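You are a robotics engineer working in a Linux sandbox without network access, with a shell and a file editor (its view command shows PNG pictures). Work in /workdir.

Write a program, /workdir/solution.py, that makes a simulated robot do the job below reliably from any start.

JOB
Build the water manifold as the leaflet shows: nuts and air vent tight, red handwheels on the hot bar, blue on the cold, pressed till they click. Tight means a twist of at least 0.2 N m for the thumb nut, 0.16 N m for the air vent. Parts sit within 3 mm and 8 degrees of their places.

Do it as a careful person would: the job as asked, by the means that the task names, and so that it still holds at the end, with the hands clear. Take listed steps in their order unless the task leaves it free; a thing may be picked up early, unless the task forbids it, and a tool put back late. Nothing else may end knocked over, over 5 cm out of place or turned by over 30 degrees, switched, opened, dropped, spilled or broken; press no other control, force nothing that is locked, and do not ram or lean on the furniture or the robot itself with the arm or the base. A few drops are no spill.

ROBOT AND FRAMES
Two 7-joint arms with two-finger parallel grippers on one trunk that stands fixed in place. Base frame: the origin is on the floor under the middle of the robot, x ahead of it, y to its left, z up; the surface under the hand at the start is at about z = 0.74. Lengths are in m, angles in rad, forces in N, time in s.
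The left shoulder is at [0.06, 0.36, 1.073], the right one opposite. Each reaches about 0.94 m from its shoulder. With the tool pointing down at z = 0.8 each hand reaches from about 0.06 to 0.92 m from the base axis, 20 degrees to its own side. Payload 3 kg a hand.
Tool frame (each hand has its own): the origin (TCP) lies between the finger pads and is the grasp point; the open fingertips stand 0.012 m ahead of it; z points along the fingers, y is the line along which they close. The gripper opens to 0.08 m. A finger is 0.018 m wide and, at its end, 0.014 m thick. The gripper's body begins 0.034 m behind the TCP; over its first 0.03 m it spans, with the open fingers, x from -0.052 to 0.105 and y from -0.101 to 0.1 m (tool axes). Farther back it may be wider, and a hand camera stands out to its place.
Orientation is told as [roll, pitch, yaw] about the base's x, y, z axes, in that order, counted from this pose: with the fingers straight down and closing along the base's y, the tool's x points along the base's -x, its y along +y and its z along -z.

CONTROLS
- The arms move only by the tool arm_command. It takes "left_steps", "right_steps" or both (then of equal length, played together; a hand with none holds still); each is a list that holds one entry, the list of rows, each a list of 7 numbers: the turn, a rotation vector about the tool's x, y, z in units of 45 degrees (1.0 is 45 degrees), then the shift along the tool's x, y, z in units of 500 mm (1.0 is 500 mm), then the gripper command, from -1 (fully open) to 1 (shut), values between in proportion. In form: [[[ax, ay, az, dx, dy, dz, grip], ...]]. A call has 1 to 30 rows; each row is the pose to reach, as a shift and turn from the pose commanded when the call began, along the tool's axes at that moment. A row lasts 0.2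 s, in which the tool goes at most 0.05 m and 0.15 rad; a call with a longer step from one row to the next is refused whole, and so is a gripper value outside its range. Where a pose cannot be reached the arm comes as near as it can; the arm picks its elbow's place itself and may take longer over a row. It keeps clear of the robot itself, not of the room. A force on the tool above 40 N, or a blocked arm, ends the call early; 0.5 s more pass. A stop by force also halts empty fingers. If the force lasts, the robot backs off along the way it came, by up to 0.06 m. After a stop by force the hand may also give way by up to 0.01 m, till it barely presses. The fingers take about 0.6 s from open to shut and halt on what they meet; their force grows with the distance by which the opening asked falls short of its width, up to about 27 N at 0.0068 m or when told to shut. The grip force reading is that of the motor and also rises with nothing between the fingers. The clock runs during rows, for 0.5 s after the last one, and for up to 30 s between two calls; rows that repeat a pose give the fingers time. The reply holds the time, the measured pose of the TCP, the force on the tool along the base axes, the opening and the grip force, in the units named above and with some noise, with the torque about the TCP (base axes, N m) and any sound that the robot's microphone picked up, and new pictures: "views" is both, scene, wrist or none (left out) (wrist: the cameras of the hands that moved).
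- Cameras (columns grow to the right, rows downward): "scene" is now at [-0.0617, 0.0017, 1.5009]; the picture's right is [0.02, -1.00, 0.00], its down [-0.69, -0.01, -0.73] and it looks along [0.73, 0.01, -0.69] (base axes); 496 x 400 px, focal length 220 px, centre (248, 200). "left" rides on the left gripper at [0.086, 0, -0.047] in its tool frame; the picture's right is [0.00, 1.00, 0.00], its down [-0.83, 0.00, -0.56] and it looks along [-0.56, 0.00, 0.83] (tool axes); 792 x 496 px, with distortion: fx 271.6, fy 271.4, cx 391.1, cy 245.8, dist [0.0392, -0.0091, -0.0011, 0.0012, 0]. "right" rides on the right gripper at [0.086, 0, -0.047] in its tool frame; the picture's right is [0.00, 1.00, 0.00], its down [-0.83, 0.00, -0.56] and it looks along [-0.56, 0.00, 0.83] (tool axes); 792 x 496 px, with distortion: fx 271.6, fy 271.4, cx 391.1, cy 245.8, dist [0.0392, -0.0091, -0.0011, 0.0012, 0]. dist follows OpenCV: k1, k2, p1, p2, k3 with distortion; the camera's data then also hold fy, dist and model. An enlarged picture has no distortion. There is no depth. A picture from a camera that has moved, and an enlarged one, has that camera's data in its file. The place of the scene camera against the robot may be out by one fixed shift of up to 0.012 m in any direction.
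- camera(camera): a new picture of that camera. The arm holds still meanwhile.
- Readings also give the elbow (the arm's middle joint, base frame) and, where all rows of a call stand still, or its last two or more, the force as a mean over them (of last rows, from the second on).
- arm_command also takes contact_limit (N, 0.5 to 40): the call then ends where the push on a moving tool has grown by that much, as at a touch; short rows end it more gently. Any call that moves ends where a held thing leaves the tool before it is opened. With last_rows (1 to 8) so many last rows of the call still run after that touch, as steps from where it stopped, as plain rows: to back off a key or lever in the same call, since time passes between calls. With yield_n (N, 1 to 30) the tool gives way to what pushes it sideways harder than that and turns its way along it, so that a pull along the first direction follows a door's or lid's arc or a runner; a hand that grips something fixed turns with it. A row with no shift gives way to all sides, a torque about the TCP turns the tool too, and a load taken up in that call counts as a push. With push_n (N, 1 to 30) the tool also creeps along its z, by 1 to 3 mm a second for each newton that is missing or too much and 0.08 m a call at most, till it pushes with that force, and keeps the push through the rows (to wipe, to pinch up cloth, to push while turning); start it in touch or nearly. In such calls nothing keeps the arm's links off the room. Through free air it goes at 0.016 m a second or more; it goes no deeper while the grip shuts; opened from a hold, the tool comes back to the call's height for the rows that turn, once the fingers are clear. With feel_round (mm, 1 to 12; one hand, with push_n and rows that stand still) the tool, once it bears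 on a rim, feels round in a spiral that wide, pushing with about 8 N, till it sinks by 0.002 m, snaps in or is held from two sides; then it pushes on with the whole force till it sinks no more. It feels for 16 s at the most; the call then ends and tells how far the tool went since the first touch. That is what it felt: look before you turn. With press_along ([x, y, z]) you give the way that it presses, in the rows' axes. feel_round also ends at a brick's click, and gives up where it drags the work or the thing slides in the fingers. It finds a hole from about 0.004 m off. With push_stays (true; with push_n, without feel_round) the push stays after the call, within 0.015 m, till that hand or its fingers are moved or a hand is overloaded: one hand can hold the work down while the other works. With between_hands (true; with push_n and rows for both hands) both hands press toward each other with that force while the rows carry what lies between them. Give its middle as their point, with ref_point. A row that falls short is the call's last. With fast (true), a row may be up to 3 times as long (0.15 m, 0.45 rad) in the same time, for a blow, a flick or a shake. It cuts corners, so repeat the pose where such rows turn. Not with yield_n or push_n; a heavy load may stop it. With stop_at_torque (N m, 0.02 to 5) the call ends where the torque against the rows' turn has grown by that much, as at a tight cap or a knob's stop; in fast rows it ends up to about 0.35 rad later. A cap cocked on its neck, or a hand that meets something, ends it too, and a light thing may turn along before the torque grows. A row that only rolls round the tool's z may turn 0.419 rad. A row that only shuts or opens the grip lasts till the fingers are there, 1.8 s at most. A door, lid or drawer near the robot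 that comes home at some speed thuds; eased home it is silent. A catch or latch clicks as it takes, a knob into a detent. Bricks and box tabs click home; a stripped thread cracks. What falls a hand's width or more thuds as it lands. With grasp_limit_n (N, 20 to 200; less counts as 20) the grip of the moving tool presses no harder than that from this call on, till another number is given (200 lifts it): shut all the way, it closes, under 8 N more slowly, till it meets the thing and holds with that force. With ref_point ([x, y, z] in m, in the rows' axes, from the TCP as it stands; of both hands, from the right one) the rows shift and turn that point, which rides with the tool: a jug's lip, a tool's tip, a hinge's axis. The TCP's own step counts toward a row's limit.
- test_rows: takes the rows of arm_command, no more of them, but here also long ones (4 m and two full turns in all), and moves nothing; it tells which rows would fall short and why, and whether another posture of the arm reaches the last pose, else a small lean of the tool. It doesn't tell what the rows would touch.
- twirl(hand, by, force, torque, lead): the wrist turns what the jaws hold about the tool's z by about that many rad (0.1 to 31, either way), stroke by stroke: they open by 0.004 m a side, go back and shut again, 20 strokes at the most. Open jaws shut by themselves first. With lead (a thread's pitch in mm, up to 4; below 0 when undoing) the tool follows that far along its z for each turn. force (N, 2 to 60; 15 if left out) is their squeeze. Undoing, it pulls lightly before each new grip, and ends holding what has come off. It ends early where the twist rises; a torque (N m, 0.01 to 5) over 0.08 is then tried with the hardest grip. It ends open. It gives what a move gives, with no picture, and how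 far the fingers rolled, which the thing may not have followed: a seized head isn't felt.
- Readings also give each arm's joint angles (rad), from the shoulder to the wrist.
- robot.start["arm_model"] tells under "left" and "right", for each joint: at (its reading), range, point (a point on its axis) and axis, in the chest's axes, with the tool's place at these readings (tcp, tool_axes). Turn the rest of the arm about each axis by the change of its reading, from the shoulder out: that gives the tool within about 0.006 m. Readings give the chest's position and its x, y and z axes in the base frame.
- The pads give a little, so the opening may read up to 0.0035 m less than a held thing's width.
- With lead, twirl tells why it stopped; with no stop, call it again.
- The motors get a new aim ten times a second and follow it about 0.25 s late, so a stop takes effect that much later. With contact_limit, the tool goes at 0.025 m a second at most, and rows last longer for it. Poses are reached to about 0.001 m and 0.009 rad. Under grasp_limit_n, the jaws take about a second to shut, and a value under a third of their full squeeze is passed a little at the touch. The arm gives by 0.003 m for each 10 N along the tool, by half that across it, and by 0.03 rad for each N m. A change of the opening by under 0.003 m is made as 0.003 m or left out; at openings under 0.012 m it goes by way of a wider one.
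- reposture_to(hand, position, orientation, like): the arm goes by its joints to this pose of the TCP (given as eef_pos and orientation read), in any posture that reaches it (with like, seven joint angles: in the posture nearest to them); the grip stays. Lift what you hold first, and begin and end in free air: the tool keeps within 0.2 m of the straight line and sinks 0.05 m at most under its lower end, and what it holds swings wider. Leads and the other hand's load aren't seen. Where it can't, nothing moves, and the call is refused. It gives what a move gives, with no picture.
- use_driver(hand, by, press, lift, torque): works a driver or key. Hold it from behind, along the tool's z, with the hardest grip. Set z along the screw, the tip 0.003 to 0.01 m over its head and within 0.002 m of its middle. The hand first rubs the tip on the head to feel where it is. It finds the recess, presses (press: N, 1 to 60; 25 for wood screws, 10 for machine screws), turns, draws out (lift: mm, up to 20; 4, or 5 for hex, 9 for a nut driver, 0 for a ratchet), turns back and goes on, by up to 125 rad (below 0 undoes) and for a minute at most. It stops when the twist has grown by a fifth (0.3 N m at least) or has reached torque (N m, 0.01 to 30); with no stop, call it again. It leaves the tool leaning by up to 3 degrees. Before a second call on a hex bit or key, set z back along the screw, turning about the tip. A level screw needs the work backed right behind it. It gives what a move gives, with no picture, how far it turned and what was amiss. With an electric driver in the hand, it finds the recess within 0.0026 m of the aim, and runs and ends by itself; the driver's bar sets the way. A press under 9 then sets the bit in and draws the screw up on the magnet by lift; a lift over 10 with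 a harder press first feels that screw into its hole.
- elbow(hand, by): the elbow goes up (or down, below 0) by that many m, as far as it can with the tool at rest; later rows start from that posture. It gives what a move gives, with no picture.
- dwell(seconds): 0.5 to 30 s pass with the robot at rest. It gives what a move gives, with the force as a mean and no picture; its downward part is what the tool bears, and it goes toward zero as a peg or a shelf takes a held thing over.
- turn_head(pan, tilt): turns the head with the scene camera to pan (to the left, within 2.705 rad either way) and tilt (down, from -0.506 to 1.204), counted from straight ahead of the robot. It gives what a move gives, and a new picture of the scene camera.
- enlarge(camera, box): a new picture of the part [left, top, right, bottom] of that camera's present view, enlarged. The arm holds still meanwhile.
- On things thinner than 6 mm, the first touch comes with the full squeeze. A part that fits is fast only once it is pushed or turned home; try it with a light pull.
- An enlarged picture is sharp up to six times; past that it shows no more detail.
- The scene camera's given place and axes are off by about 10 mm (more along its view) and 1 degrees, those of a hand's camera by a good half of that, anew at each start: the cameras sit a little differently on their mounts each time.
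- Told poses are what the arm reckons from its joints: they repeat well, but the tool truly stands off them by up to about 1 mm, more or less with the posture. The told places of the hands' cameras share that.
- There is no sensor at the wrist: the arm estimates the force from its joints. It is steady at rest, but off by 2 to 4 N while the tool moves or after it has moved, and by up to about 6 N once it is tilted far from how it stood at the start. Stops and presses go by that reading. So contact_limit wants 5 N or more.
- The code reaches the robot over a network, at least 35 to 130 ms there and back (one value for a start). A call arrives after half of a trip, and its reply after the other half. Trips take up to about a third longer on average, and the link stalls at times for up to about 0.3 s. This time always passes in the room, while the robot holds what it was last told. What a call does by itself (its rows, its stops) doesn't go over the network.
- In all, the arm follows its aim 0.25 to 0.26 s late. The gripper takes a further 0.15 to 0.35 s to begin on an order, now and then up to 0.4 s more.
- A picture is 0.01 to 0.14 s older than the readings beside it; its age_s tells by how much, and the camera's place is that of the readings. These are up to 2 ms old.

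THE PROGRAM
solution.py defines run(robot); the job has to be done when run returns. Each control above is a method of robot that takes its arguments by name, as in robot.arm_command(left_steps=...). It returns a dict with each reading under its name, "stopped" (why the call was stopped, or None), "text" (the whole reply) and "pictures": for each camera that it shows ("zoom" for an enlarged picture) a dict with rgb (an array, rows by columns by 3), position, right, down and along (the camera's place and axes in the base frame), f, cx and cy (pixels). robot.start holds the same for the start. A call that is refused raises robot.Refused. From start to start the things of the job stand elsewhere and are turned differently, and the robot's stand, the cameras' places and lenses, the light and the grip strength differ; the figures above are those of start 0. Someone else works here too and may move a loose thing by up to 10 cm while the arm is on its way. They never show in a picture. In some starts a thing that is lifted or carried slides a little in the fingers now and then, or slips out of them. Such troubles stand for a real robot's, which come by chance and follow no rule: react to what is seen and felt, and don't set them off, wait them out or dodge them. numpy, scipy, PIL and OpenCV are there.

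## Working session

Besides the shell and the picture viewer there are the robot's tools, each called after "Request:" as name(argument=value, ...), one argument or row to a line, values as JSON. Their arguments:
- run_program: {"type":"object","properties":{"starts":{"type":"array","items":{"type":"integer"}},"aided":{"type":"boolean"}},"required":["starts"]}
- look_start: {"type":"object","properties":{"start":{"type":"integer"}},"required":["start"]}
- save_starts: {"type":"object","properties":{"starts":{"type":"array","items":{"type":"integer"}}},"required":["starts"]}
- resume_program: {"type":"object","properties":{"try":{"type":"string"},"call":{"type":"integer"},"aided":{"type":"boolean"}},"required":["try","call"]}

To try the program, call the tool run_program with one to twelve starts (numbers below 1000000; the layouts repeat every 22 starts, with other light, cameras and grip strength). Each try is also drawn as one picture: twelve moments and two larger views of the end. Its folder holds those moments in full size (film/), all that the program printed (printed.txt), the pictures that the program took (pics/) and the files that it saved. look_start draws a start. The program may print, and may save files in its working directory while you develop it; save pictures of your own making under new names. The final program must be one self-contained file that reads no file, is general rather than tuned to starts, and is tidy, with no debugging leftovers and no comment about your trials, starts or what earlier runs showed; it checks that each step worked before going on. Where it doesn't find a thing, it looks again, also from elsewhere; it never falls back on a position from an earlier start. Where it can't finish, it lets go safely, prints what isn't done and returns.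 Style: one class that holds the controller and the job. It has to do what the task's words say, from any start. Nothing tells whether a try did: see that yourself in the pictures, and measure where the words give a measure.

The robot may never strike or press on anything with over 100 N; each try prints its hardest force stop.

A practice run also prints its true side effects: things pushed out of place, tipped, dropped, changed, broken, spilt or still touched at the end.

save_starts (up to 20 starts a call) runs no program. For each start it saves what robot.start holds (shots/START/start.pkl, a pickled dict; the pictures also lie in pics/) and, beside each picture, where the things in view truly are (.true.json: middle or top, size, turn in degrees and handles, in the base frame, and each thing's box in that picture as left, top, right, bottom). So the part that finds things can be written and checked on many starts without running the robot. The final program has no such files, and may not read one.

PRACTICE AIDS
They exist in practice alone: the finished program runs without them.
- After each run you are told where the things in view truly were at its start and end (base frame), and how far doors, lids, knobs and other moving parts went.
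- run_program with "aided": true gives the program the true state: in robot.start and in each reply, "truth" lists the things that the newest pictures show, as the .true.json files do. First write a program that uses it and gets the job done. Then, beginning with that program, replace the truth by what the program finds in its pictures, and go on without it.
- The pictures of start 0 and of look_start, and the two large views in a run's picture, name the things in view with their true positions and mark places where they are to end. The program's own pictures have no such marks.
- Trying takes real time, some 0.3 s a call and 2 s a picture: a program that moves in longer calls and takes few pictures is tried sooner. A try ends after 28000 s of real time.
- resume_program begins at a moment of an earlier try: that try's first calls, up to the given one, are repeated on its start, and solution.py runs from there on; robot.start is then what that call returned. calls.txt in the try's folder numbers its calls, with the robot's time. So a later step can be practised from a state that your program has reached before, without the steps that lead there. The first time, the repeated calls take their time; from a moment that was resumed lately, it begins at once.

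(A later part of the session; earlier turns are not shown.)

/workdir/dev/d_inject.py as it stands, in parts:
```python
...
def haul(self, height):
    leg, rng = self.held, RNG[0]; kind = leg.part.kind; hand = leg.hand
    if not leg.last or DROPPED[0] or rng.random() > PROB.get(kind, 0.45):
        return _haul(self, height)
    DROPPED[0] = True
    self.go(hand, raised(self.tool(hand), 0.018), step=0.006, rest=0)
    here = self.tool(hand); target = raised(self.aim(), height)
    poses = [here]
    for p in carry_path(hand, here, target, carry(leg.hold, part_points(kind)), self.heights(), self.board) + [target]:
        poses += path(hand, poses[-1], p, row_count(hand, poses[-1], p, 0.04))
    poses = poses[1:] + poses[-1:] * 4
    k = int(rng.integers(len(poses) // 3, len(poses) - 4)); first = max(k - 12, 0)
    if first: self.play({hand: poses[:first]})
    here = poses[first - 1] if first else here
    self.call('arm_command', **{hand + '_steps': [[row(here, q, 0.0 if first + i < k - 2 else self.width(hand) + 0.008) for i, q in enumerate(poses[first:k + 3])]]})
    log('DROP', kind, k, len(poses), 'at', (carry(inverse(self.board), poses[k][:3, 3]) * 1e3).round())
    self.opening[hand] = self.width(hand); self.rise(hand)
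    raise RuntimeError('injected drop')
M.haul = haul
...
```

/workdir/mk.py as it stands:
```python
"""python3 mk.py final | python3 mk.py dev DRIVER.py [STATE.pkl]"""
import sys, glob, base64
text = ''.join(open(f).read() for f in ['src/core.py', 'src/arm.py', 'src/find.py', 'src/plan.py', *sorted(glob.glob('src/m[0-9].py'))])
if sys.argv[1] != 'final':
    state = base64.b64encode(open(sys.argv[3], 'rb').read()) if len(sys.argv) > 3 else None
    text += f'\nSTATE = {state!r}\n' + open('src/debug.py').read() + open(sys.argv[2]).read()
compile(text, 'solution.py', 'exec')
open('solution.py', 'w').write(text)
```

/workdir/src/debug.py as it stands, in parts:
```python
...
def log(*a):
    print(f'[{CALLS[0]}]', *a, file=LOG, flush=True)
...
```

Request:
run_program(
  starts=[2,7,9,12,13,16,17,19],
  aided=true,
)

```text
start 2: the program crashed; ended at 3 s after 1 calls; force stops 0; side effects: none; picture: runs/026_start2/film.png
truly, at the start (base frame, m): manifold mounting board middle [0.794, 0.047, 0.782], turned -89.0 degrees; hot manifold bar middle [0.769, 0.282, 0.763], turned 6.0 degrees; valve insert middle [0.804, 0.47, 0.763], turned -91.0 degrees; valve insert middle [0.803, 0.42, 0.763], turned -91.0 degrees; valve insert middle [0.803, 0.37, 0.763], turned -91.0 degrees; cold manifold bar middle [0.821, -0.182, 0.763], turned -2.0 degrees; valve insert middle [0.854, 0.47, 0.763], turned -91.0 degrees; valve insert middle [0.853, 0.42, 0.763], turned -91.0 degrees; valve insert middle [0.853, 0.37, 0.763], turned -91.0 degrees; clamp bar middle [0.71, 0.465, 0.749], turned -2.0 degrees; clamp bar middle [0.632, 0.457, 0.749], turned 9.0 degrees; red handwheel middle [0.813, -0.264, 0.748], turned -98.0 degrees; red handwheel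 middle [0.759, -0.331, 0.748], turned -92.0 degrees; red handwheel middle [0.876, -0.265, 0.748], turned -101.0 degrees; blue handwheel middle [0.754, -0.249, 0.748], turned -75.0 degrees; blue handwheel middle [0.829, -0.328, 0.748], turned -78.0 degrees
truly, at the end (base frame, m): manifold mounting board middle [0.794, 0.047, 0.782], turned -89.0 degrees; hot manifold bar middle [0.769, 0.282, 0.763], turned 6.0 degrees; valve insert middle [0.804, 0.47, 0.763], turned -91.0 degrees; valve insert middle [0.803, 0.42, 0.763], turned -91.0 degrees; valve insert middle [0.803, 0.37, 0.763], turned -91.0 degrees; cold manifold bar middle [0.821, -0.182, 0.763], turned -2.0 degrees; valve insert middle [0.854, 0.47, 0.763], turned -91.0 degrees; valve insert middle [0.853, 0.42, 0.763], turned -91.0 degrees; valve insert middle [0.853, 0.37, 0.763], turned -91.0 degrees; clamp bar middle [0.71, 0.465, 0.749], turned -2.0 degrees; clamp bar middle [0.632, 0.457, 0.749], turned 9.0 degrees; red handwheel middle [0.813, -0.264, 0.748], turned -98.0 degrees; red handwheel middle [0.759, -0.331, 0.748], turned -92.0 degrees; red handwheel middle [0.876, -0.265, 0.748], turned -101.0 degrees; blue handwheel middle [0.754, -0.249, 0.748], turned -75.0 degrees; blue handwheel middle [0.829, -0.328, 0.748], turned -78.0 degrees
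 for hand in SIDE: b.calibrate(hand)
                      ~~~~~~~~~~~^^^^^^
  File "solution.py", line 1109, in calibrate
    self.take_turn(hand)
    ~~~~~~~~~~~~~~^^^^^^
  File "solution.py", line 1071, in take_turn
    self.park("left" if hand == "right" else "right")
    ~~~~~~~~~^^^^^^^^^^^^^^^^^^^^^^^^^^^^^^^^^^^^^^^^
  File "solution.py", line 1067, in park
    self.travel(hand, frame((0.56, 0.5 * SIDE[hand], 1.0), tool_axes(SIDE[hand] * facing)))
    ~~~~~~~~~~~^^^^^^^^^^^^^^^^^^^^^^^^^^^^^^^^^^^^^^^^^^^^^^^^^^^^^^^^^^^^^^^^^^^^^^^^^^^^
  File "solution.py", line 1044, in travel
    self.go(hand, *stations, target, **options)
    ~~~~~~~^^^^^^^^^^^^^^^^^^^^^^^^^^^^^^^^^^^^
  File "solution.py", line 1038, in go
    if not self.move(hand, *stations, **options):
           ~~~~~~~~~^^^^^^^^^^^^^^^^^^^^^^^^^^^^
  File "solution.py", line 1029, in move
    return self.play({hand: poses[1:] + poses[-1:] * rest}, **options)
           ~~~~~~~~~^^^^^^^^^^^^^^^^^^^^^^^^^^^^^^^^^^^^^^^^^^^^^^^^^^
  File "solution.py", line 1020, in play
    if self.call("arm_command", **steps, **options)["stopped"]:
       ~~~~~~~~~^^^^^^^^^^^^^^^^^^^^^^^^^^^^^^^^^^^
  File "solution.py", line 1590, in call
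    log(control, h, o, 'pos', self.tool(h)[:3, 3], 'w', r[h + '_width'], 'g', r[h + '_grip_force'], 'F', r[h + '_force'], 'T', r[h + '_ft_torque'], '|', ' '.join(extra))
    ~~~^^^^^^^^^^^^^^^^^^^^^^^^^^^^^^^^^^^^^^^^^^^^^^^^^^^^^^^^^^^^^^^^^^^^^^^^^^^^^^^^^^^^^^^^^^^^^^^^^^^^^^^^^^^^^^^^^^^^^^^^^^^^^^^^^^^^^^^^^^^^^^^^^^^^^^^^^^^^^^^^^^
  File "solution.py", line 1582, in log
    print(f'[{CALLS[0]}]', *a, file=LOG, flush=True)
    ~~~~~^^^^^^^^^^^^^^^^^^^^^^^^^^^^^^^^^^^^^^^^^^^
TypeError: print() got an unexpected keyword argument 'file'

During handling of the above exception, another exception occurred:

Traceback (most recent call last):
  File "solution.py", line 1704, in run
    snap(b, 'crash'); log('CRASH', traceback.format_exc()[-700:].replace('\n', ' / '))
                      ~~~^^^^^^^^^^^^^^^^^^^^^^^^^^^^^^^^^^^^^^^^^^^^^^^^^^^^^^^^^^^^^
  File "solution.py", line 1582, in log
    print(f'[{CALLS[0]}]', *a, file=LOG, flush=True)
    ~~~~~^^^^^^^^^^^^^^^^^^^^^^^^^^^^^^^^^^^^^^^^^^^
TypeError: print() got an unexpected keyword argument 'file'

start 7: the program crashed; ended at 3 s after 1 calls; force stops 0; side effects: none; picture: runs/026_start7/film.png
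truly, at the start (base frame, m): manifold mounting board middle [0.793, 0.041, 0.782], turned -91.0 degrees; hot manifold bar middle [0.827, 0.28, 0.763], turned -4.0 degrees; valve insert middle [0.78, 0.467, 0.763], turned -73.0 degrees; valve insert middle [0.794, 0.419, 0.763], turned -73.0 degrees; valve insert middle [0.808, 0.372, 0.763], turned -73.0 degrees; cold manifold bar middle [0.739, -0.181, 0.763], turned 2.0 degrees; valve insert middle [0.828, 0.482, 0.763], turned -73.0 degrees; valve insert middle [0.842, 0.434, 0.763], turned -73.0 degrees; valve insert middle [0.856, 0.386, 0.763], turned -73.0 degrees; clamp bar middle [0.72, 0.42, 0.749], turned 0.0 degrees; clamp bar middle [0.65, 0.459, 0.749], turned 7.0 degrees; red handwheel middle [0.884, -0.286, 0.748], turned -98.0 degrees; red handwheel middle [0.734, -0.308, 0.748], turned -93.0 degrees; red handwheel middle [0.818, -0.395, 0.748], turned -75.0 degrees; blue handwheel middle [0.81, -0.261, 0.748], turned -84.0 degrees; blue handwheel middle [0.886, -0.344, 0.748], turned -96.0 degrees
truly, at the end (base frame, m): manifold mounting board middle [0.793, 0.041, 0.782], turned -91.0 degrees; hot manifold bar middle [0.827, 0.28, 0.763], turned -4.0 degrees; valve insert middle [0.794, 0.419, 0.763], turned -73.0 degrees; valve insert middle [0.808, 0.372, 0.763], turned -73.0 degrees; cold manifold bar middle [0.739, -0.181, 0.763], turned 2.0 degrees; valve insert middle [0.856, 0.386, 0.763], turned -73.0 degrees; clamp bar middle [0.72, 0.42, 0.749], turned 0.0 degrees; clamp bar middle [0.65, 0.459, 0.749], turned 7.0 degrees; red handwheel middle [0.884, -0.286, 0.748], turned -98.0 degrees; red handwheel middle [0.734, -0.308, 0.748], turned -93.0 degrees; red handwheel middle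 [0.818, -0.395, 0.748], turned -75.0 degrees; blue handwheel middle [0.81, -0.261, 0.748], turned -84.0 degrees; blue handwheel middle [0.886, -0.344, 0.748], turned -96.0 degrees; blue handwheel middle [0.798, -0.337, 0.748], turned -120.0 degrees; thumb nut middle [0.606, -0.274, 0.747], turned -67.0 degrees; thumb nut middle [0.669, -0.294, 0.747], turned -115.0 degrees
 for hand in SIDE: b.calibrate(hand)
                      ~~~~~~~~~~~^^^^^^
  File "solution.py", line 1109, in calibrate
    self.take_turn(hand)
    ~~~~~~~~~~~~~~^^^^^^
  File "solution.py", line 1071, in take_turn
    self.park("left" if hand == "right" else "right")
    ~~~~~~~~~^^^^^^^^^^^^^^^^^^^^^^^^^^^^^^^^^^^^^^^^
  File "solution.py", line 1067, in park
    self.travel(hand, frame((0.56, 0.5 * SIDE[hand], 1.0), tool_axes(SIDE[hand] * facing)))
    ~~~~~~~~~~~^^^^^^^^^^^^^^^^^^^^^^^^^^^^^^^^^^^^^^^^^^^^^^^^^^^^^^^^^^^^^^^^^^^^^^^^^^^^
  File "solution.py", line 1044, in travel
    self.go(hand, *stations, target, **options)
    ~~~~~~~^^^^^^^^^^^^^^^^^^^^^^^^^^^^^^^^^^^^
  File "solution.py", line 1038, in go
    if not self.move(hand, *stations, **options):
           ~~~~~~~~~^^^^^^^^^^^^^^^^^^^^^^^^^^^^
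  File "solution.py", line 1029, in move
    return self.play({hand: poses[1:] + poses[-1:] * rest}, **options)
           ~~~~~~~~~^^^^^^^^^^^^^^^^^^^^^^^^^^^^^^^^^^^^^^^^^^^^^^^^^^
  File "solution.py", line 1020, in play
    if self.call("arm_command", **steps, **options)["stopped"]:
       ~~~~~~~~~^^^^^^^^^^^^^^^^^^^^^^^^^^^^^^^^^^^
  File "solution.py", line 1590, in call
    log(control, h, o, 'pos', self.tool(h)[:3, 3], 'w', r[h + '_width'], 'g', r[h + '_grip_force'], 'F', r[h + '_force'], 'T', r[h + '_ft_torque'], '|', ' '.join(extra))
    ~~~^^^^^^^^^^^^^^^^^^^^^^^^^^^^^^^^^^^^^^^^^^^^^^^^^^^^^^^^^^^^^^^^^^^^^^^^^^^^^^^^^^^^^^^^^^^^^^^^^^^^^^^^^^^^^^^^^^^^^^^^^^^^^^^^^^^^^^^^^^^^^^^^^^^^^^^^^^^^^^^^^^
  File "solution.py", line 1582, in log
    print(f'[{CALLS[0]}]', *a, file=LOG, flush=True)
    ~~~~~^^^^^^^^^^^^^^^^^^^^^^^^^^^^^^^^^^^^^^^^^^^
TypeError: print() got an unexpected keyword argument 'file'

During handling of the above exception, another exception occurred:

Traceback (most recent call last):
  File "solution.py", line 1704, in run
    snap(b, 'crash'); log('CRASH', traceback.format_exc()[-700:].replace('\n', ' / '))
                      ~~~^^^^^^^^^^^^^^^^^^^^^^^^^^^^^^^^^^^^^^^^^^^^^^^^^^^^^^^^^^^^^
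  File "solution.py", line 1582, in log
    print(f'[{CALLS[0]}]', *a, file=LOG, flush=True)
    ~~~~~^^^^^^^^^^^^^^^^^^^^^^^^^^^^^^^^^^^^^^^^^^^
TypeError: print() got an unexpected keyword argument 'file'

start 9: the program crashed; ended at 3 s after 1 calls; force stops 0; side effects: none; picture: runs/026_start9/film.png
truly, at the start (base frame, m): manifold mounting board middle [0.76, 0.047, 0.782], turned -99.0 degrees; hot manifold bar middle [0.758, 0.285, 0.763], turned 3.0 degrees; valve insert middle [0.812, 0.515, 0.763], turned -87.0 degrees; valve insert middle [0.815, 0.465, 0.763], turned -87.0 degrees; valve insert middle [0.817, 0.415, 0.763], turned -87.0 degrees; cold manifold bar middle [0.752, -0.184, 0.763], turned 2.0 degrees; valve insert middle [0.862, 0.518, 0.763], turned -87.0 degrees; valve insert middle [0.865, 0.468, 0.763], turned -87.0 degrees; valve insert middle [0.867, 0.418, 0.763], turned -87.0 degrees; clamp bar middle [0.718, 0.43, 0.749], turned -9.0 degrees; clamp bar middle [0.608, 0.451, 0.749], turned -12.0 degrees; red handwheel middle [0.819, -0.258, 0.748], turned -108.0 degrees; red handwheel middle [0.743, -0.326, 0.748], turned -91.0 degrees; red handwheel middle [0.911, -0.412, 0.748], turned -61.0 degrees; blue handwheel middle [0.743, -0.252, 0.748], turned -89.0 degrees; blue handwheel middle [0.897, -0.318, 0.748], turned -86.0 degrees
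truly, at the end (base frame, m): manifold mounting board middle [0.76, 0.047, 0.782], turned -99.0 degrees; hot manifold bar middle [0.758, 0.285, 0.763], turned 3.0 degrees; valve insert middle [0.812, 0.515, 0.763], turned -87.0 degrees; valve insert middle [0.815, 0.465, 0.763], turned -87.0 degrees; cold manifold bar middle [0.752, -0.184, 0.763], turned 2.0 degrees; valve insert middle [0.862, 0.518, 0.763], turned -87.0 degrees; valve insert middle [0.865, 0.468, 0.763], turned -87.0 degrees; valve insert middle [0.867, 0.418, 0.763], turned -87.0 degrees; clamp bar middle [0.718, 0.43, 0.749], turned -9.0 degrees; clamp bar middle [0.608, 0.451, 0.749], turned -12.0 degrees; red handwheel middle [0.819, -0.258, 0.748], turned -108.0 degrees; red handwheel middle [0.743, -0.326, 0.748], turned -91.0 degrees; red handwheel middle [0.911, -0.412, 0.748], turned -61.0 degrees; blue handwheel middle [0.743, -0.252, 0.748], turned -89.0 degrees; blue handwheel middle [0.897, -0.318, 0.748], turned -86.0 degrees; blue handwheel middle [0.834, -0.344, 0.748], turned -80.0 degrees
 for hand in SIDE: b.calibrate(hand)
                      ~~~~~~~~~~~^^^^^^
  File "solution.py", line 1109, in calibrate
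    self.take_turn(hand)
    ~~~~~~~~~~~~~~^^^^^^
  File "solution.py", line 1071, in take_turn
    self.park("left" if hand == "right" else "right")
    ~~~~~~~~~^^^^^^^^^^^^^^^^^^^^^^^^^^^^^^^^^^^^^^^^
  File "solution.py", line 1067, in park
    self.travel(hand, frame((0.56, 0.5 * SIDE[hand], 1.0), tool_axes(SIDE[hand] * facing)))
    ~~~~~~~~~~~^^^^^^^^^^^^^^^^^^^^^^^^^^^^^^^^^^^^^^^^^^^^^^^^^^^^^^^^^^^^^^^^^^^^^^^^^^^^
  File "solution.py", line 1044, in travel
    self.go(hand, *stations, target, **options)
    ~~~~~~~^^^^^^^^^^^^^^^^^^^^^^^^^^^^^^^^^^^^
  File "solution.py", line 1038, in go
    if not self.move(hand, *stations, **options):
           ~~~~~~~~~^^^^^^^^^^^^^^^^^^^^^^^^^^^^
  File "solution.py", line 1029, in move
    return self.play({hand: poses[1:] + poses[-1:] * rest}, **options)
           ~~~~~~~~~^^^^^^^^^^^^^^^^^^^^^^^^^^^^^^^^^^^^^^^^^^^^^^^^^^
  File "solution.py", line 1020, in play
    if self.call("arm_command", **steps, **options)["stopped"]:
       ~~~~~~~~~^^^^^^^^^^^^^^^^^^^^^^^^^^^^^^^^^^^
  File "solution.py", line 1590, in call
    log(control, h, o, 'pos', self.tool(h)[:3, 3], 'w', r[h + '_width'], 'g', r[h + '_grip_force'], 'F', r[h + '_force'], 'T', r[h + '_ft_torque'], '|', ' '.join(extra))
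    ~~~^^^^^^^^^^^^^^^^^^^^^^^^^^^^^^^^^^^^^^^^^^^^^^^^^^^^^^^^^^^^^^^^^^^^^^^^^^^^^^^^^^^^^^^^^^^^^^^^^^^^^^^^^^^^^^^^^^^^^^^^^^^^^^^^^^^^^^^^^^^^^^^^^^^^^^^^^^^^^^^^^^
  File "solution.py", line 1582, in log
    print(f'[{CALLS[0]}]', *a, file=LOG, flush=True)
    ~~~~~^^^^^^^^^^^^^^^^^^^^^^^^^^^^^^^^^^^^^^^^^^^
TypeError: print() got an unexpected keyword argument 'file'

During handling of the above exception, another exception occurred:

Traceback (most recent call last):
  File "solution.py", line 1704, in run
    snap(b, 'crash'); log('CRASH', traceback.format_exc()[-700:].replace('\n', ' / '))
                      ~~~^^^^^^^^^^^^^^^^^^^^^^^^^^^^^^^^^^^^^^^^^^^^^^^^^^^^^^^^^^^^^
  File "solution.py", line 1582, in log
    print(f'[{CALLS[0]}]', *a, file=LOG, flush=True)
    ~~~~~^^^^^^^^^^^^^^^^^^^^^^^^^^^^^^^^^^^^^^^^^^^
TypeError: print() got an unexpected keyword argument 'file'

start 12: the program crashed; ended at 2 s after 1 calls; force stops 0; side effects: none; picture: runs/026_start12/film.png
truly, at the start (base frame, m): manifold mounting board middle [0.762, 0.042, 0.782], turned -91.0 degrees; hot manifold bar middle [0.819, 0.276, 0.763], turned -8.0 degrees; valve insert middle [0.783, 0.505, 0.763], turned -91.0 degrees; valve insert middle [0.782, 0.455, 0.763], turned -91.0 degrees; valve insert middle [0.781, 0.405, 0.763], turned -91.0 degrees; cold manifold bar middle [0.802, -0.174, 0.763], turned 2.0 degrees; valve insert middle [0.833, 0.504, 0.763], turned -91.0 degrees; valve insert middle [0.832, 0.454, 0.763], turned -91.0 degrees; valve insert middle [0.831, 0.404, 0.763], turned -91.0 degrees; clamp bar middle [0.72, 0.425, 0.749], turned -5.0 degrees; clamp bar middle [0.593, 0.414, 0.749], turned 4.0 degrees; red handwheel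 middle [0.922, -0.255, 0.748], turned -126.0 degrees; red handwheel middle [0.832, -0.254, 0.748], turned -122.0 degrees; red handwheel middle [0.889, -0.324, 0.748], turned -61.0 degrees; blue handwheel middle [0.763, -0.284, 0.748], turned -110.0 degrees; blue handwheel middle [0.945, -0.313, 0.748], turned -85.0 degrees
truly, at the end (base frame, m): manifold mounting board middle [0.762, 0.042, 0.782], turned -91.0 degrees; hot manifold bar middle [0.819, 0.276, 0.763], turned -8.0 degrees; valve insert middle [0.783, 0.505, 0.763], turned -91.0 degrees; valve insert middle [0.782, 0.455, 0.763], turned -91.0 degrees; valve insert middle [0.781, 0.405, 0.763], turned -91.0 degrees; cold manifold bar middle [0.802, -0.174, 0.763], turned 2.0 degrees; valve insert middle [0.833, 0.504, 0.763], turned -91.0 degrees; valve insert middle [0.832, 0.454, 0.763], turned -91.0 degrees; valve insert middle [0.831, 0.404, 0.763], turned -91.0 degrees; clamp bar middle [0.72, 0.425, 0.749], turned -5.0 degrees; clamp bar middle [0.593, 0.414, 0.749], turned 4.0 degrees; red handwheel middle [0.922, -0.255, 0.748], turned -126.0 degrees; red handwheel middle [0.832, -0.254, 0.748], turned -122.0 degrees; red handwheel middle [0.889, -0.324, 0.748], turned -61.0 degrees; blue handwheel middle [0.763, -0.284, 0.748], turned -110.0 degrees; blue handwheel middle [0.945, -0.313, 0.748], turned -85.0 degrees
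 for hand in SIDE: b.calibrate(hand)
                      ~~~~~~~~~~~^^^^^^
  File "solution.py", line 1109, in calibrate
    self.take_turn(hand)
    ~~~~~~~~~~~~~~^^^^^^
  File "solution.py", line 1071, in take_turn
    self.park("left" if hand == "right" else "right")
    ~~~~~~~~~^^^^^^^^^^^^^^^^^^^^^^^^^^^^^^^^^^^^^^^^
  File "solution.py", line 1067, in park
    self.travel(hand, frame((0.56, 0.5 * SIDE[hand], 1.0), tool_axes(SIDE[hand] * facing)))
    ~~~~~~~~~~~^^^^^^^^^^^^^^^^^^^^^^^^^^^^^^^^^^^^^^^^^^^^^^^^^^^^^^^^^^^^^^^^^^^^^^^^^^^^
  File "solution.py", line 1044, in travel
    self.go(hand, *stations, target, **options)
    ~~~~~~~^^^^^^^^^^^^^^^^^^^^^^^^^^^^^^^^^^^^
  File "solution.py", line 1038, in go
    if not self.move(hand, *stations, **options):
           ~~~~~~~~~^^^^^^^^^^^^^^^^^^^^^^^^^^^^
  File "solution.py", line 1029, in move
    return self.play({hand: poses[1:] + poses[-1:] * rest}, **options)
           ~~~~~~~~~^^^^^^^^^^^^^^^^^^^^^^^^^^^^^^^^^^^^^^^^^^^^^^^^^^
  File "solution.py", line 1020, in play
    if self.call("arm_command", **steps, **options)["stopped"]:
       ~~~~~~~~~^^^^^^^^^^^^^^^^^^^^^^^^^^^^^^^^^^^
  File "solution.py", line 1590, in call
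    log(control, h, o, 'pos', self.tool(h)[:3, 3], 'w', r[h + '_width'], 'g', r[h + '_grip_force'], 'F', r[h + '_force'], 'T', r[h + '_ft_torque'], '|', ' '.join(extra))
    ~~~^^^^^^^^^^^^^^^^^^^^^^^^^^^^^^^^^^^^^^^^^^^^^^^^^^^^^^^^^^^^^^^^^^^^^^^^^^^^^^^^^^^^^^^^^^^^^^^^^^^^^^^^^^^^^^^^^^^^^^^^^^^^^^^^^^^^^^^^^^^^^^^^^^^^^^^^^^^^^^^^^^
  File "solution.py", line 1582, in log
    print(f'[{CALLS[0]}]', *a, file=LOG, flush=True)
    ~~~~~^^^^^^^^^^^^^^^^^^^^^^^^^^^^^^^^^^^^^^^^^^^
TypeError: print() got an unexpected keyword argument 'file'

During handling of the above exception, another exception occurred:

Traceback (most recent call last):
  File "solution.py", line 1704, in run
    snap(b, 'crash'); log('CRASH', traceback.format_exc()[-700:].replace('\n', ' / '))
                      ~~~^^^^^^^^^^^^^^^^^^^^^^^^^^^^^^^^^^^^^^^^^^^^^^^^^^^^^^^^^^^^^
  File "solution.py", line 1582, in log
    print(f'[{CALLS[0]}]', *a, file=LOG, flush=True)
    ~~~~~^^^^^^^^^^^^^^^^^^^^^^^^^^^^^^^^^^^^^^^^^^^
TypeError: print() got an unexpected keyword argument 'file'

start 13: the program crashed; ended at 3 s after 1 calls; force stops 0; side effects: none; picture: runs/026_start13/film.png
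truly, at the start (base frame, m): manifold mounting board middle [0.718, 0.053, 0.782], turned -93.0 degrees; hot manifold bar middle [0.734, 0.283, 0.763], turned 3.0 degrees; valve insert middle [0.783, 0.478, 0.763], turned -79.0 degrees; valve insert middle [0.793, 0.429, 0.763], turned -79.0 degrees; valve insert middle [0.803, 0.38, 0.763], turned -79.0 degrees; cold manifold bar middle [0.758, -0.191, 0.763], turned -1.0 degrees; valve insert middle [0.832, 0.488, 0.763], turned -79.0 degrees; valve insert middle [0.842, 0.439, 0.763], turned -79.0 degrees; valve insert middle [0.852, 0.39, 0.763], turned -79.0 degrees; clamp bar middle [0.711, 0.41, 0.749], turned 6.0 degrees; clamp bar middle [0.624, 0.451, 0.749], turned 2.0 degrees; red handwheel middle [0.894, -0.261, 0.748], turned -111.0 degrees; red handwheel middle [0.831, -0.26, 0.748], turned -107.0 degrees; red handwheel middle [0.929, -0.382, 0.748], turned -58.0 degrees; blue handwheel middle [0.772, -0.259, 0.748], turned -67.0 degrees; blue handwheel middle [0.736, -0.325, 0.748], turned -99.0 degrees
truly, at the end (base frame, m): manifold mounting board middle [0.718, 0.053, 0.782], turned -93.0 degrees; hot manifold bar middle [0.734, 0.283, 0.763], turned 3.0 degrees; valve insert middle [0.783, 0.478, 0.763], turned -79.0 degrees; valve insert middle [0.793, 0.429, 0.763], turned -79.0 degrees; valve insert middle [0.803, 0.38, 0.763], turned -79.0 degrees; cold manifold bar middle [0.758, -0.191, 0.763], turned -1.0 degrees; valve insert middle [0.832, 0.488, 0.763], turned -79.0 degrees; valve insert middle [0.842, 0.439, 0.763], turned -79.0 degrees; valve insert middle [0.852, 0.39, 0.763], turned -79.0 degrees; clamp bar middle [0.711, 0.41, 0.749], turned 6.0 degrees; clamp bar middle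 [0.624, 0.451, 0.749], turned 2.0 degrees; red handwheel middle [0.894, -0.261, 0.748], turned -111.0 degrees; red handwheel middle [0.831, -0.26, 0.748], turned -107.0 degrees; red handwheel middle [0.929, -0.382, 0.748], turned -58.0 degrees; blue handwheel middle [0.772, -0.259, 0.748], turned -67.0 degrees; blue handwheel middle [0.736, -0.325, 0.748], turned -99.0 degrees
 for hand in SIDE: b.calibrate(hand)
                      ~~~~~~~~~~~^^^^^^
  File "solution.py", line 1109, in calibrate
    self.take_turn(hand)
    ~~~~~~~~~~~~~~^^^^^^
  File "solution.py", line 1071, in take_turn
    self.park("left" if hand == "right" else "right")
    ~~~~~~~~~^^^^^^^^^^^^^^^^^^^^^^^^^^^^^^^^^^^^^^^^
  File "solution.py", line 1067, in park
    self.travel(hand, frame((0.56, 0.5 * SIDE[hand], 1.0), tool_axes(SIDE[hand] * facing)))
    ~~~~~~~~~~~^^^^^^^^^^^^^^^^^^^^^^^^^^^^^^^^^^^^^^^^^^^^^^^^^^^^^^^^^^^^^^^^^^^^^^^^^^^^
  File "solution.py", line 1044, in travel
    self.go(hand, *stations, target, **options)
    ~~~~~~~^^^^^^^^^^^^^^^^^^^^^^^^^^^^^^^^^^^^
  File "solution.py", line 1038, in go
    if not self.move(hand, *stations, **options):
           ~~~~~~~~~^^^^^^^^^^^^^^^^^^^^^^^^^^^^
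  File "solution.py", line 1029, in move
    return self.play({hand: poses[1:] + poses[-1:] * rest}, **options)
           ~~~~~~~~~^^^^^^^^^^^^^^^^^^^^^^^^^^^^^^^^^^^^^^^^^^^^^^^^^^
  File "solution.py", line 1020, in play
    if self.call("arm_command", **steps, **options)["stopped"]:
       ~~~~~~~~~^^^^^^^^^^^^^^^^^^^^^^^^^^^^^^^^^^^
  File "solution.py", line 1590, in call
    log(control, h, o, 'pos', self.tool(h)[:3, 3], 'w', r[h + '_width'], 'g', r[h + '_grip_force'], 'F', r[h + '_force'], 'T', r[h + '_ft_torque'], '|', ' '.join(extra))
    ~~~^^^^^^^^^^^^^^^^^^^^^^^^^^^^^^^^^^^^^^^^^^^^^^^^^^^^^^^^^^^^^^^^^^^^^^^^^^^^^^^^^^^^^^^^^^^^^^^^^^^^^^^^^^^^^^^^^^^^^^^^^^^^^^^^^^^^^^^^^^^^^^^^^^^^^^^^^^^^^^^^^^
  File "solution.py", line 1582, in log
    print(f'[{CALLS[0]}]', *a, file=LOG, flush=True)
    ~~~~~^^^^^^^^^^^^^^^^^^^^^^^^^^^^^^^^^^^^^^^^^^^
TypeError: print() got an unexpected keyword argument 'file'

During handling of the above exception, another exception occurred:

Traceback (most recent call last):
  File "solution.py", line 1704, in run
    snap(b, 'crash'); log('CRASH', traceback.format_exc()[-700:].replace('\n', ' / '))
                      ~~~^^^^^^^^^^^^^^^^^^^^^^^^^^^^^^^^^^^^^^^^^^^^^^^^^^^^^^^^^^^^^
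  File "solution.py", line 1582, in log
    print(f'[{CALLS[0]}]', *a, file=LOG, flush=True)
    ~~~~~^^^^^^^^^^^^^^^^^^^^^^^^^^^^^^^^^^^^^^^^^^^
TypeError: print() got an unexpected keyword argument 'file'

start 16: the program crashed; ended at 3 s after 1 calls; force stops 0; side effects: none; picture: runs/026_start16/film.png
truly, at the start (base frame, m): manifold mounting board middle [0.768, 0.053, 0.782], turned -95.0 degrees; hot manifold bar middle [0.792, 0.291, 0.763], turned -2.0 degrees; valve insert middle [0.847, 0.494, 0.763], turned -113.0 degrees; valve insert middle [0.827, 0.448, 0.763], turned -113.0 degrees; valve insert middle [0.807, 0.402, 0.763], turned -113.0 degrees; cold manifold bar middle [0.792, -0.167, 0.763], turned 1.0 degrees; valve insert middle [0.893, 0.474, 0.763], turned -113.0 degrees; valve insert middle [0.873, 0.428, 0.763], turned -113.0 degrees; valve insert middle [0.853, 0.382, 0.763], turned -113.0 degrees; clamp bar middle [0.706, 0.419, 0.749], turned 2.0 degrees; clamp bar middle [0.615, 0.455, 0.749], turned -10.0 degrees; red handwheel middle [0.916, -0.259, 0.748], turned -56.0 degrees; red handwheel middle [0.659, -0.255, 0.748], turned -112.0 degrees; red handwheel middle [0.916, -0.375, 0.748], turned -129.0 degrees; blue handwheel middle [0.725, -0.229, 0.748], turned -78.0 degrees; blue handwheel middle [0.71, -0.369, 0.748], turned -88.0 degrees
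truly, at the end (base frame, m): manifold mounting board middle [0.768, 0.053, 0.782], turned -95.0 degrees; hot manifold bar middle [0.792, 0.291, 0.763], turned -2.0 degrees; valve insert middle [0.847, 0.494, 0.763], turned -113.0 degrees; valve insert middle [0.827, 0.448, 0.763], turned -113.0 degrees; valve insert middle [0.807, 0.402, 0.763], turned -113.0 degrees; cold manifold bar middle [0.792, -0.167, 0.763], turned 1.0 degrees; valve insert middle [0.893, 0.474, 0.763], turned -113.0 degrees; valve insert middle [0.873, 0.428, 0.763], turned -113.0 degrees; valve insert middle [0.853, 0.382, 0.763], turned -113.0 degrees; clamp bar middle [0.706, 0.419, 0.749], turned 2.0 degrees; clamp bar middle [0.615, 0.455, 0.749], turned -10.0 degrees; red handwheel middle [0.916, -0.259, 0.748], turned -56.0 degrees; red handwheel middle [0.659, -0.255, 0.748], turned -112.0 degrees; red handwheel middle [0.916, -0.375, 0.748], turned -129.0 degrees; blue handwheel middle [0.725, -0.229, 0.748], turned -78.0 degrees; blue handwheel middle [0.71, -0.369, 0.748], turned -88.0 degrees
 for hand in SIDE: b.calibrate(hand)
                      ~~~~~~~~~~~^^^^^^
  File "solution.py", line 1109, in calibrate
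    self.take_turn(hand)
    ~~~~~~~~~~~~~~^^^^^^
  File "solution.py", line 1071, in take_turn
    self.park("left" if hand == "right" else "right")
    ~~~~~~~~~^^^^^^^^^^^^^^^^^^^^^^^^^^^^^^^^^^^^^^^^
  File "solution.py", line 1067, in park
    self.travel(hand, frame((0.56, 0.5 * SIDE[hand], 1.0), tool_axes(SIDE[hand] * facing)))
    ~~~~~~~~~~~^^^^^^^^^^^^^^^^^^^^^^^^^^^^^^^^^^^^^^^^^^^^^^^^^^^^^^^^^^^^^^^^^^^^^^^^^^^^
  File "solution.py", line 1044, in travel
    self.go(hand, *stations, target, **options)
    ~~~~~~~^^^^^^^^^^^^^^^^^^^^^^^^^^^^^^^^^^^^
  File "solution.py", line 1038, in go
    if not self.move(hand, *stations, **options):
           ~~~~~~~~~^^^^^^^^^^^^^^^^^^^^^^^^^^^^
  File "solution.py", line 1029, in move
    return self.play({hand: poses[1:] + poses[-1:] * rest}, **options)
           ~~~~~~~~~^^^^^^^^^^^^^^^^^^^^^^^^^^^^^^^^^^^^^^^^^^^^^^^^^^
  File "solution.py", line 1020, in play
    if self.call("arm_command", **steps, **options)["stopped"]:
       ~~~~~~~~~^^^^^^^^^^^^^^^^^^^^^^^^^^^^^^^^^^^
  File "solution.py", line 1590, in call
    log(control, h, o, 'pos', self.tool(h)[:3, 3], 'w', r[h + '_width'], 'g', r[h + '_grip_force'], 'F', r[h + '_force'], 'T', r[h + '_ft_torque'], '|', ' '.join(extra))
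    ~~~^^^^^^^^^^^^^^^^^^^^^^^^^^^^^^^^^^^^^^^^^^^^^^^^^^^^^^^^^^^^^^^^^^^^^^^^^^^^^^^^^^^^^^^^^^^^^^^^^^^^^^^^^^^^^^^^^^^^^^^^^^^^^^^^^^^^^^^^^^^^^^^^^^^^^^^^^^^^^^^^^^
  File "solution.py", line 1582, in log
    print(f'[{CALLS[0]}]', *a, file=LOG, flush=True)
    ~~~~~^^^^^^^^^^^^^^^^^^^^^^^^^^^^^^^^^^^^^^^^^^^
TypeError: print() got an unexpected keyword argument 'file'

During handling of the above exception, another exception occurred:

Traceback (most recent call last):
  File "solution.py", line 1704, in run
    snap(b, 'crash'); log('CRASH', traceback.format_exc()[-700:].replace('\n', ' / '))
                      ~~~^^^^^^^^^^^^^^^^^^^^^^^^^^^^^^^^^^^^^^^^^^^^^^^^^^^^^^^^^^^^^
  File "solution.py", line 1582, in log
    print(f'[{CALLS[0]}]', *a, file=LOG, flush=True)
    ~~~~~^^^^^^^^^^^^^^^^^^^^^^^^^^^^^^^^^^^^^^^^^^^
TypeError: print() got an unexpected keyword argument 'file'

start 17: the program crashed; ended at 3 s after 1 calls; force stops 0; side effects: none; picture: runs/026_start17/film.png
truly, at the start (base frame, m): manifold mounting board middle [0.713, 0.045, 0.782], turned -97.0 degrees; hot manifold bar middle [0.76, 0.283, 0.763], turned 3.0 degrees; valve insert middle [0.851, 0.518, 0.763], turned -111.0 degrees; valve insert middle [0.832, 0.472, 0.763], turned -111.0 degrees; valve insert middle [0.814, 0.425, 0.763], turned -111.0 degrees; cold manifold bar middle [0.766, -0.18, 0.763], turned 0.0 degrees; valve insert middle [0.897, 0.5, 0.763], turned -111.0 degrees; valve insert middle [0.879, 0.454, 0.763], turned -111.0 degrees; valve insert middle [0.861, 0.407, 0.763], turned -111.0 degrees; clamp bar middle [0.722, 0.456, 0.749], turned 16.0 degrees; clamp bar middle [0.637, 0.451, 0.749], turned 1.0 degrees; red handwheel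 middle [0.876, -0.25, 0.748], turned -106.0 degrees; red handwheel middle [0.763, -0.317, 0.748], turned -82.0 degrees; red handwheel middle [0.821, -0.427, 0.748], turned -59.0 degrees; blue handwheel middle [0.798, -0.259, 0.748], turned -86.0 degrees; blue handwheel middle [0.825, -0.335, 0.748], turned -90.0 degrees
truly, at the end (base frame, m): manifold mounting board middle [0.713, 0.045, 0.782], turned -97.0 degrees; hot manifold bar middle [0.76, 0.283, 0.763], turned 3.0 degrees; valve insert middle [0.851, 0.518, 0.763], turned -111.0 degrees; valve insert middle [0.832, 0.472, 0.763], turned -111.0 degrees; valve insert middle [0.814, 0.425, 0.763], turned -111.0 degrees; cold manifold bar middle [0.766, -0.18, 0.763], turned 0.0 degrees; valve insert middle [0.897, 0.5, 0.763], turned -111.0 degrees; valve insert middle [0.879, 0.454, 0.763], turned -111.0 degrees; valve insert middle [0.861, 0.407, 0.763], turned -111.0 degrees; clamp bar middle [0.722, 0.456, 0.749], turned 16.0 degrees; clamp bar middle [0.637, 0.451, 0.749], turned 1.0 degrees; red handwheel middle [0.876, -0.25, 0.748], turned -106.0 degrees; red handwheel middle [0.763, -0.317, 0.748], turned -82.0 degrees; red handwheel middle [0.821, -0.427, 0.748], turned -59.0 degrees; blue handwheel middle [0.798, -0.259, 0.748], turned -86.0 degrees; blue handwheel middle [0.825, -0.335, 0.748], turned -90.0 degrees
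 for hand in SIDE: b.calibrate(hand)
                      ~~~~~~~~~~~^^^^^^
  File "solution.py", line 1109, in calibrate
    self.take_turn(hand)
    ~~~~~~~~~~~~~~^^^^^^
  File "solution.py", line 1071, in take_turn
    self.park("left" if hand == "right" else "right")
    ~~~~~~~~~^^^^^^^^^^^^^^^^^^^^^^^^^^^^^^^^^^^^^^^^
  File "solution.py", line 1067, in park
    self.travel(hand, frame((0.56, 0.5 * SIDE[hand], 1.0), tool_axes(SIDE[hand] * facing)))
    ~~~~~~~~~~~^^^^^^^^^^^^^^^^^^^^^^^^^^^^^^^^^^^^^^^^^^^^^^^^^^^^^^^^^^^^^^^^^^^^^^^^^^^^
  File "solution.py", line 1044, in travel
    self.go(hand, *stations, target, **options)
    ~~~~~~~^^^^^^^^^^^^^^^^^^^^^^^^^^^^^^^^^^^^
  File "solution.py", line 1038, in go
    if not self.move(hand, *stations, **options):
           ~~~~~~~~~^^^^^^^^^^^^^^^^^^^^^^^^^^^^
  File "solution.py", line 1029, in move
    return self.play({hand: poses[1:] + poses[-1:] * rest}, **options)
           ~~~~~~~~~^^^^^^^^^^^^^^^^^^^^^^^^^^^^^^^^^^^^^^^^^^^^^^^^^^
  File "solution.py", line 1020, in play
    if self.call("arm_command", **steps, **options)["stopped"]:
       ~~~~~~~~~^^^^^^^^^^^^^^^^^^^^^^^^^^^^^^^^^^^
  File "solution.py", line 1590, in call
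    log(control, h, o, 'pos', self.tool(h)[:3, 3], 'w', r[h + '_width'], 'g', r[h + '_grip_force'], 'F', r[h + '_force'], 'T', r[h + '_ft_torque'], '|', ' '.join(extra))
    ~~~^^^^^^^^^^^^^^^^^^^^^^^^^^^^^^^^^^^^^^^^^^^^^^^^^^^^^^^^^^^^^^^^^^^^^^^^^^^^^^^^^^^^^^^^^^^^^^^^^^^^^^^^^^^^^^^^^^^^^^^^^^^^^^^^^^^^^^^^^^^^^^^^^^^^^^^^^^^^^^^^^^
  File "solution.py", line 1582, in log
    print(f'[{CALLS[0]}]', *a, file=LOG, flush=True)
    ~~~~~^^^^^^^^^^^^^^^^^^^^^^^^^^^^^^^^^^^^^^^^^^^
TypeError: print() got an unexpected keyword argument 'file'

During handling of the above exception, another exception occurred:

Traceback (most recent call last):
  File "solution.py", line 1704, in run
    snap(b, 'crash'); log('CRASH', traceback.format_exc()[-700:].replace('\n', ' / '))
                      ~~~^^^^^^^^^^^^^^^^^^^^^^^^^^^^^^^^^^^^^^^^^^^^^^^^^^^^^^^^^^^^^
  File "solution.py", line 1582, in log
    print(f'[{CALLS[0]}]', *a, file=LOG, flush=True)
    ~~~~~^^^^^^^^^^^^^^^^^^^^^^^^^^^^^^^^^^^^^^^^^^^
TypeError: print() got an unexpected keyword argument 'file'

start 19: the program crashed; ended at 3 s after 1 calls; force stops 0; side effects: none; picture: runs/026_start19/film.png
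truly, at the start (base frame, m): manifold mounting board middle [0.725, 0.053, 0.782], turned -76.0 degrees; hot manifold bar middle [0.812, 0.304, 0.763], turned 0.0 degrees; valve insert middle [0.788, 0.501, 0.763], turned -93.0 degrees; valve insert middle [0.785, 0.451, 0.763], turned -93.0 degrees; valve insert middle [0.782, 0.401, 0.763], turned -93.0 degrees; cold manifold bar middle [0.754, -0.185, 0.763], turned -2.0 degrees; valve insert middle [0.837, 0.498, 0.763], turned -93.0 degrees; valve insert middle [0.835, 0.448, 0.763], turned -93.0 degrees; valve insert middle [0.832, 0.398, 0.763], turned -93.0 degrees; clamp bar middle [0.721, 0.457, 0.749], turned 4.0 degrees; clamp bar middle [0.611, 0.385, 0.749], turned 15.0 degrees; red handwheel middle [0.861, -0.256, 0.748], turned -109.0 degrees; red handwheel middle [0.693, -0.324, 0.748], turned -88.0 degrees; red handwheel middle [0.882, -0.408, 0.748], turned -73.0 degrees; blue handwheel middle [0.763, -0.291, 0.748], turned -80.0 degrees; blue handwheel middle [0.924, -0.249, 0.748], turned -93.0 degrees
truly, at the end (base frame, m): manifold mounting board middle [0.725, 0.053, 0.782], turned -76.0 degrees; hot manifold bar middle [0.812, 0.304, 0.763], turned 0.0 degrees; valve insert middle [0.788, 0.501, 0.763], turned -93.0 degrees; valve insert middle [0.785, 0.451, 0.763], turned -93.0 degrees; valve insert middle [0.782, 0.401, 0.763], turned -93.0 degrees; cold manifold bar middle [0.754, -0.185, 0.763], turned -2.0 degrees; valve insert middle [0.837, 0.498, 0.763], turned -93.0 degrees; valve insert middle [0.835, 0.448, 0.763], turned -93.0 degrees; valve insert middle [0.832, 0.398, 0.763], turned -93.0 degrees; clamp bar middle [0.721, 0.457, 0.749], turned 4.0 degrees; clamp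 bar middle [0.611, 0.385, 0.749], turned 15.0 degrees; red handwheel middle [0.861, -0.256, 0.748], turned -109.0 degrees; red handwheel middle [0.693, -0.324, 0.748], turned -88.0 degrees; red handwheel middle [0.882, -0.408, 0.748], turned -73.0 degrees; blue handwheel middle [0.763, -0.291, 0.748], turned -80.0 degrees; blue handwheel middle [0.924, -0.249, 0.748], turned -93.0 degrees
 for hand in SIDE: b.calibrate(hand)
                      ~~~~~~~~~~~^^^^^^
  File "solution.py", line 1109, in calibrate
    self.take_turn(hand)
    ~~~~~~~~~~~~~~^^^^^^
  File "solution.py", line 1071, in take_turn
    self.park("left" if hand == "right" else "right")
    ~~~~~~~~~^^^^^^^^^^^^^^^^^^^^^^^^^^^^^^^^^^^^^^^^
  File "solution.py", line 1067, in park
    self.travel(hand, frame((0.56, 0.5 * SIDE[hand], 1.0), tool_axes(SIDE[hand] * facing)))
    ~~~~~~~~~~~^^^^^^^^^^^^^^^^^^^^^^^^^^^^^^^^^^^^^^^^^^^^^^^^^^^^^^^^^^^^^^^^^^^^^^^^^^^^
  File "solution.py", line 1044, in travel
    self.go(hand, *stations, target, **options)
    ~~~~~~~^^^^^^^^^^^^^^^^^^^^^^^^^^^^^^^^^^^^
  File "solution.py", line 1038, in go
    if not self.move(hand, *stations, **options):
           ~~~~~~~~~^^^^^^^^^^^^^^^^^^^^^^^^^^^^
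  File "solution.py", line 1029, in move
    return self.play({hand: poses[1:] + poses[-1:] * rest}, **options)
           ~~~~~~~~~^^^^^^^^^^^^^^^^^^^^^^^^^^^^^^^^^^^^^^^^^^^^^^^^^^
  File "solution.py", line 1020, in play
    if self.call("arm_command", **steps, **options)["stopped"]:
       ~~~~~~~~~^^^^^^^^^^^^^^^^^^^^^^^^^^^^^^^^^^^
  File "solution.py", line 1590, in call
    log(control, h, o, 'pos', self.tool(h)[:3, 3], 'w', r[h + '_width'], 'g', r[h + '_grip_force'], 'F', r[h + '_force'], 'T', r[h + '_ft_torque'], '|', ' '.join(extra))
    ~~~^^^^^^^^^^^^^^^^^^^^^^^^^^^^^^^^^^^^^^^^^^^^^^^^^^^^^^^^^^^^^^^^^^^^^^^^^^^^^^^^^^^^^^^^^^^^^^^^^^^^^^^^^^^^^^^^^^^^^^^^^^^^^^^^^^^^^^^^^^^^^^^^^^^^^^^^^^^^^^^^^^
  File "solution.py", line 1582, in log
    print(f'[{CALLS[0]}]', *a, file=LOG, flush=True)
    ~~~~~^^^^^^^^^^^^^^^^^^^^^^^^^^^^^^^^^^^^^^^^^^^
TypeError: print() got an unexpected keyword argument 'file'

During handling of the above exception, another exception occurred:

Traceback (most recent call last):
  File "solution.py", line 1704, in run
    snap(b, 'crash'); log('CRASH', traceback.format_exc()[-700:].replace('\n', ' / '))
                      ~~~^^^^^^^^^^^^^^^^^^^^^^^^^^^^^^^^^^^^^^^^^^^^^^^^^^^^^^^^^^^^^
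  File "solution.py", line 1582, in log
    print(f'[{CALLS[0]}]', *a, file=LOG, flush=True)
    ~~~~~^^^^^^^^^^^^^^^^^^^^^^^^^^^^^^^^^^^^^^^^^^^
TypeError: print() got an unexpected keyword argument 'file'
```

```bash
cd /workdir && sed -i '/^def print/d' dev/d_inject.py && python3 mk.py dev dev/d_inject.py
cat > dev/sum.sh <<'E'
#!/bin/bash
# sum.sh RUN... : drops and outcomes
for r in "$@"; do echo "== $r"; grep -E "DROP|RECOVERED|LOST|CRASH|TRUTH|TROUBLE" $r/log.txt | grep -v "injected drop" | awk '/TRUTH/{if(t)next; t=1} /DROP/{t=0} {print}' | sed -e 's/TROUBLE the .* hand was stopped on its way (stopped in row [0-9]* ([a-z ]*)/STOP/' | cut -c1-${W:-110} | awk '{k=$0; sub(/^\[[0-9]*\] /,"",k); if(k!=p) printf "%s%s", (/DROP/?"\n":" | "), $0; p=k} END{print ""}'; done
E
chmod +x dev/sum.sh
```

```text
(no output)
```

Request:
run_program(
  starts=[2],
  aided=true,
)

```text
start 2: the program ran to its end; ended at 288 s after 136 calls; force stops 0; side effects: none; picture: runs/027_start2/film.png
truly, at the start (base frame, m): manifold mounting board middle [0.794, 0.047, 0.782], turned -89.0 degrees; hot manifold bar middle [0.769, 0.282, 0.763], turned 6.0 degrees; valve insert middle [0.804, 0.47, 0.763], turned -91.0 degrees; valve insert middle [0.803, 0.42, 0.763], turned -91.0 degrees; valve insert middle [0.803, 0.37, 0.763], turned -91.0 degrees; cold manifold bar middle [0.821, -0.182, 0.763], turned -2.0 degrees; valve insert middle [0.854, 0.47, 0.763], turned -91.0 degrees; valve insert middle [0.853, 0.42, 0.763], turned -91.0 degrees; valve insert middle [0.853, 0.37, 0.763], turned -91.0 degrees; clamp bar middle [0.71, 0.465, 0.749], turned -2.0 degrees; clamp bar middle [0.632, 0.457, 0.749], turned 9.0 degrees; red handwheel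 middle [0.813, -0.264, 0.748], turned -98.0 degrees; red handwheel middle [0.759, -0.331, 0.748], turned -92.0 degrees; red handwheel middle [0.876, -0.265, 0.748], turned -101.0 degrees; blue handwheel middle [0.754, -0.249, 0.748], turned -75.0 degrees; blue handwheel middle [0.829, -0.328, 0.748], turned -78.0 degrees
truly, at the end (base frame, m): manifold mounting board middle [0.705, 0.047, 0.782], turned -89.0 degrees; hot manifold bar middle [0.769, 0.282, 0.763], turned 6.0 degrees; valve insert middle [0.804, 0.47, 0.763], turned -91.0 degrees; valve insert middle [0.803, 0.42, 0.763], turned -91.0 degrees; valve insert middle [0.803, 0.37, 0.763], turned -91.0 degrees; cold manifold bar middle [0.821, -0.182, 0.763], turned -2.0 degrees; valve insert middle [0.854, 0.47, 0.763], turned -91.0 degrees; valve insert middle [0.853, 0.42, 0.763], turned -91.0 degrees; valve insert middle [0.853, 0.37, 0.763], turned -91.0 degrees; clamp bar middle [0.71, 0.465, 0.749], turned -2.0 degrees; clamp bar middle [0.632, 0.457, 0.749], turned 9.0 degrees; red handwheel middle [0.813, -0.264, 0.748], turned -98.0 degrees; red handwheel middle [0.759, -0.331, 0.748], turned -92.0 degrees; red handwheel middle [0.876, -0.265, 0.748], turned -101.0 degrees; blue handwheel middle [0.754, -0.249, 0.748], turned -75.0 degrees; blue handwheel middle [0.829, -0.328, 0.748], turned -78.0 degrees
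Trouble: the hot bar is not where it was.
Trouble: the hot bar is not where it was.
Trouble: the hot bar is not where it was.
Trouble: the hot bar is not where it was.
```

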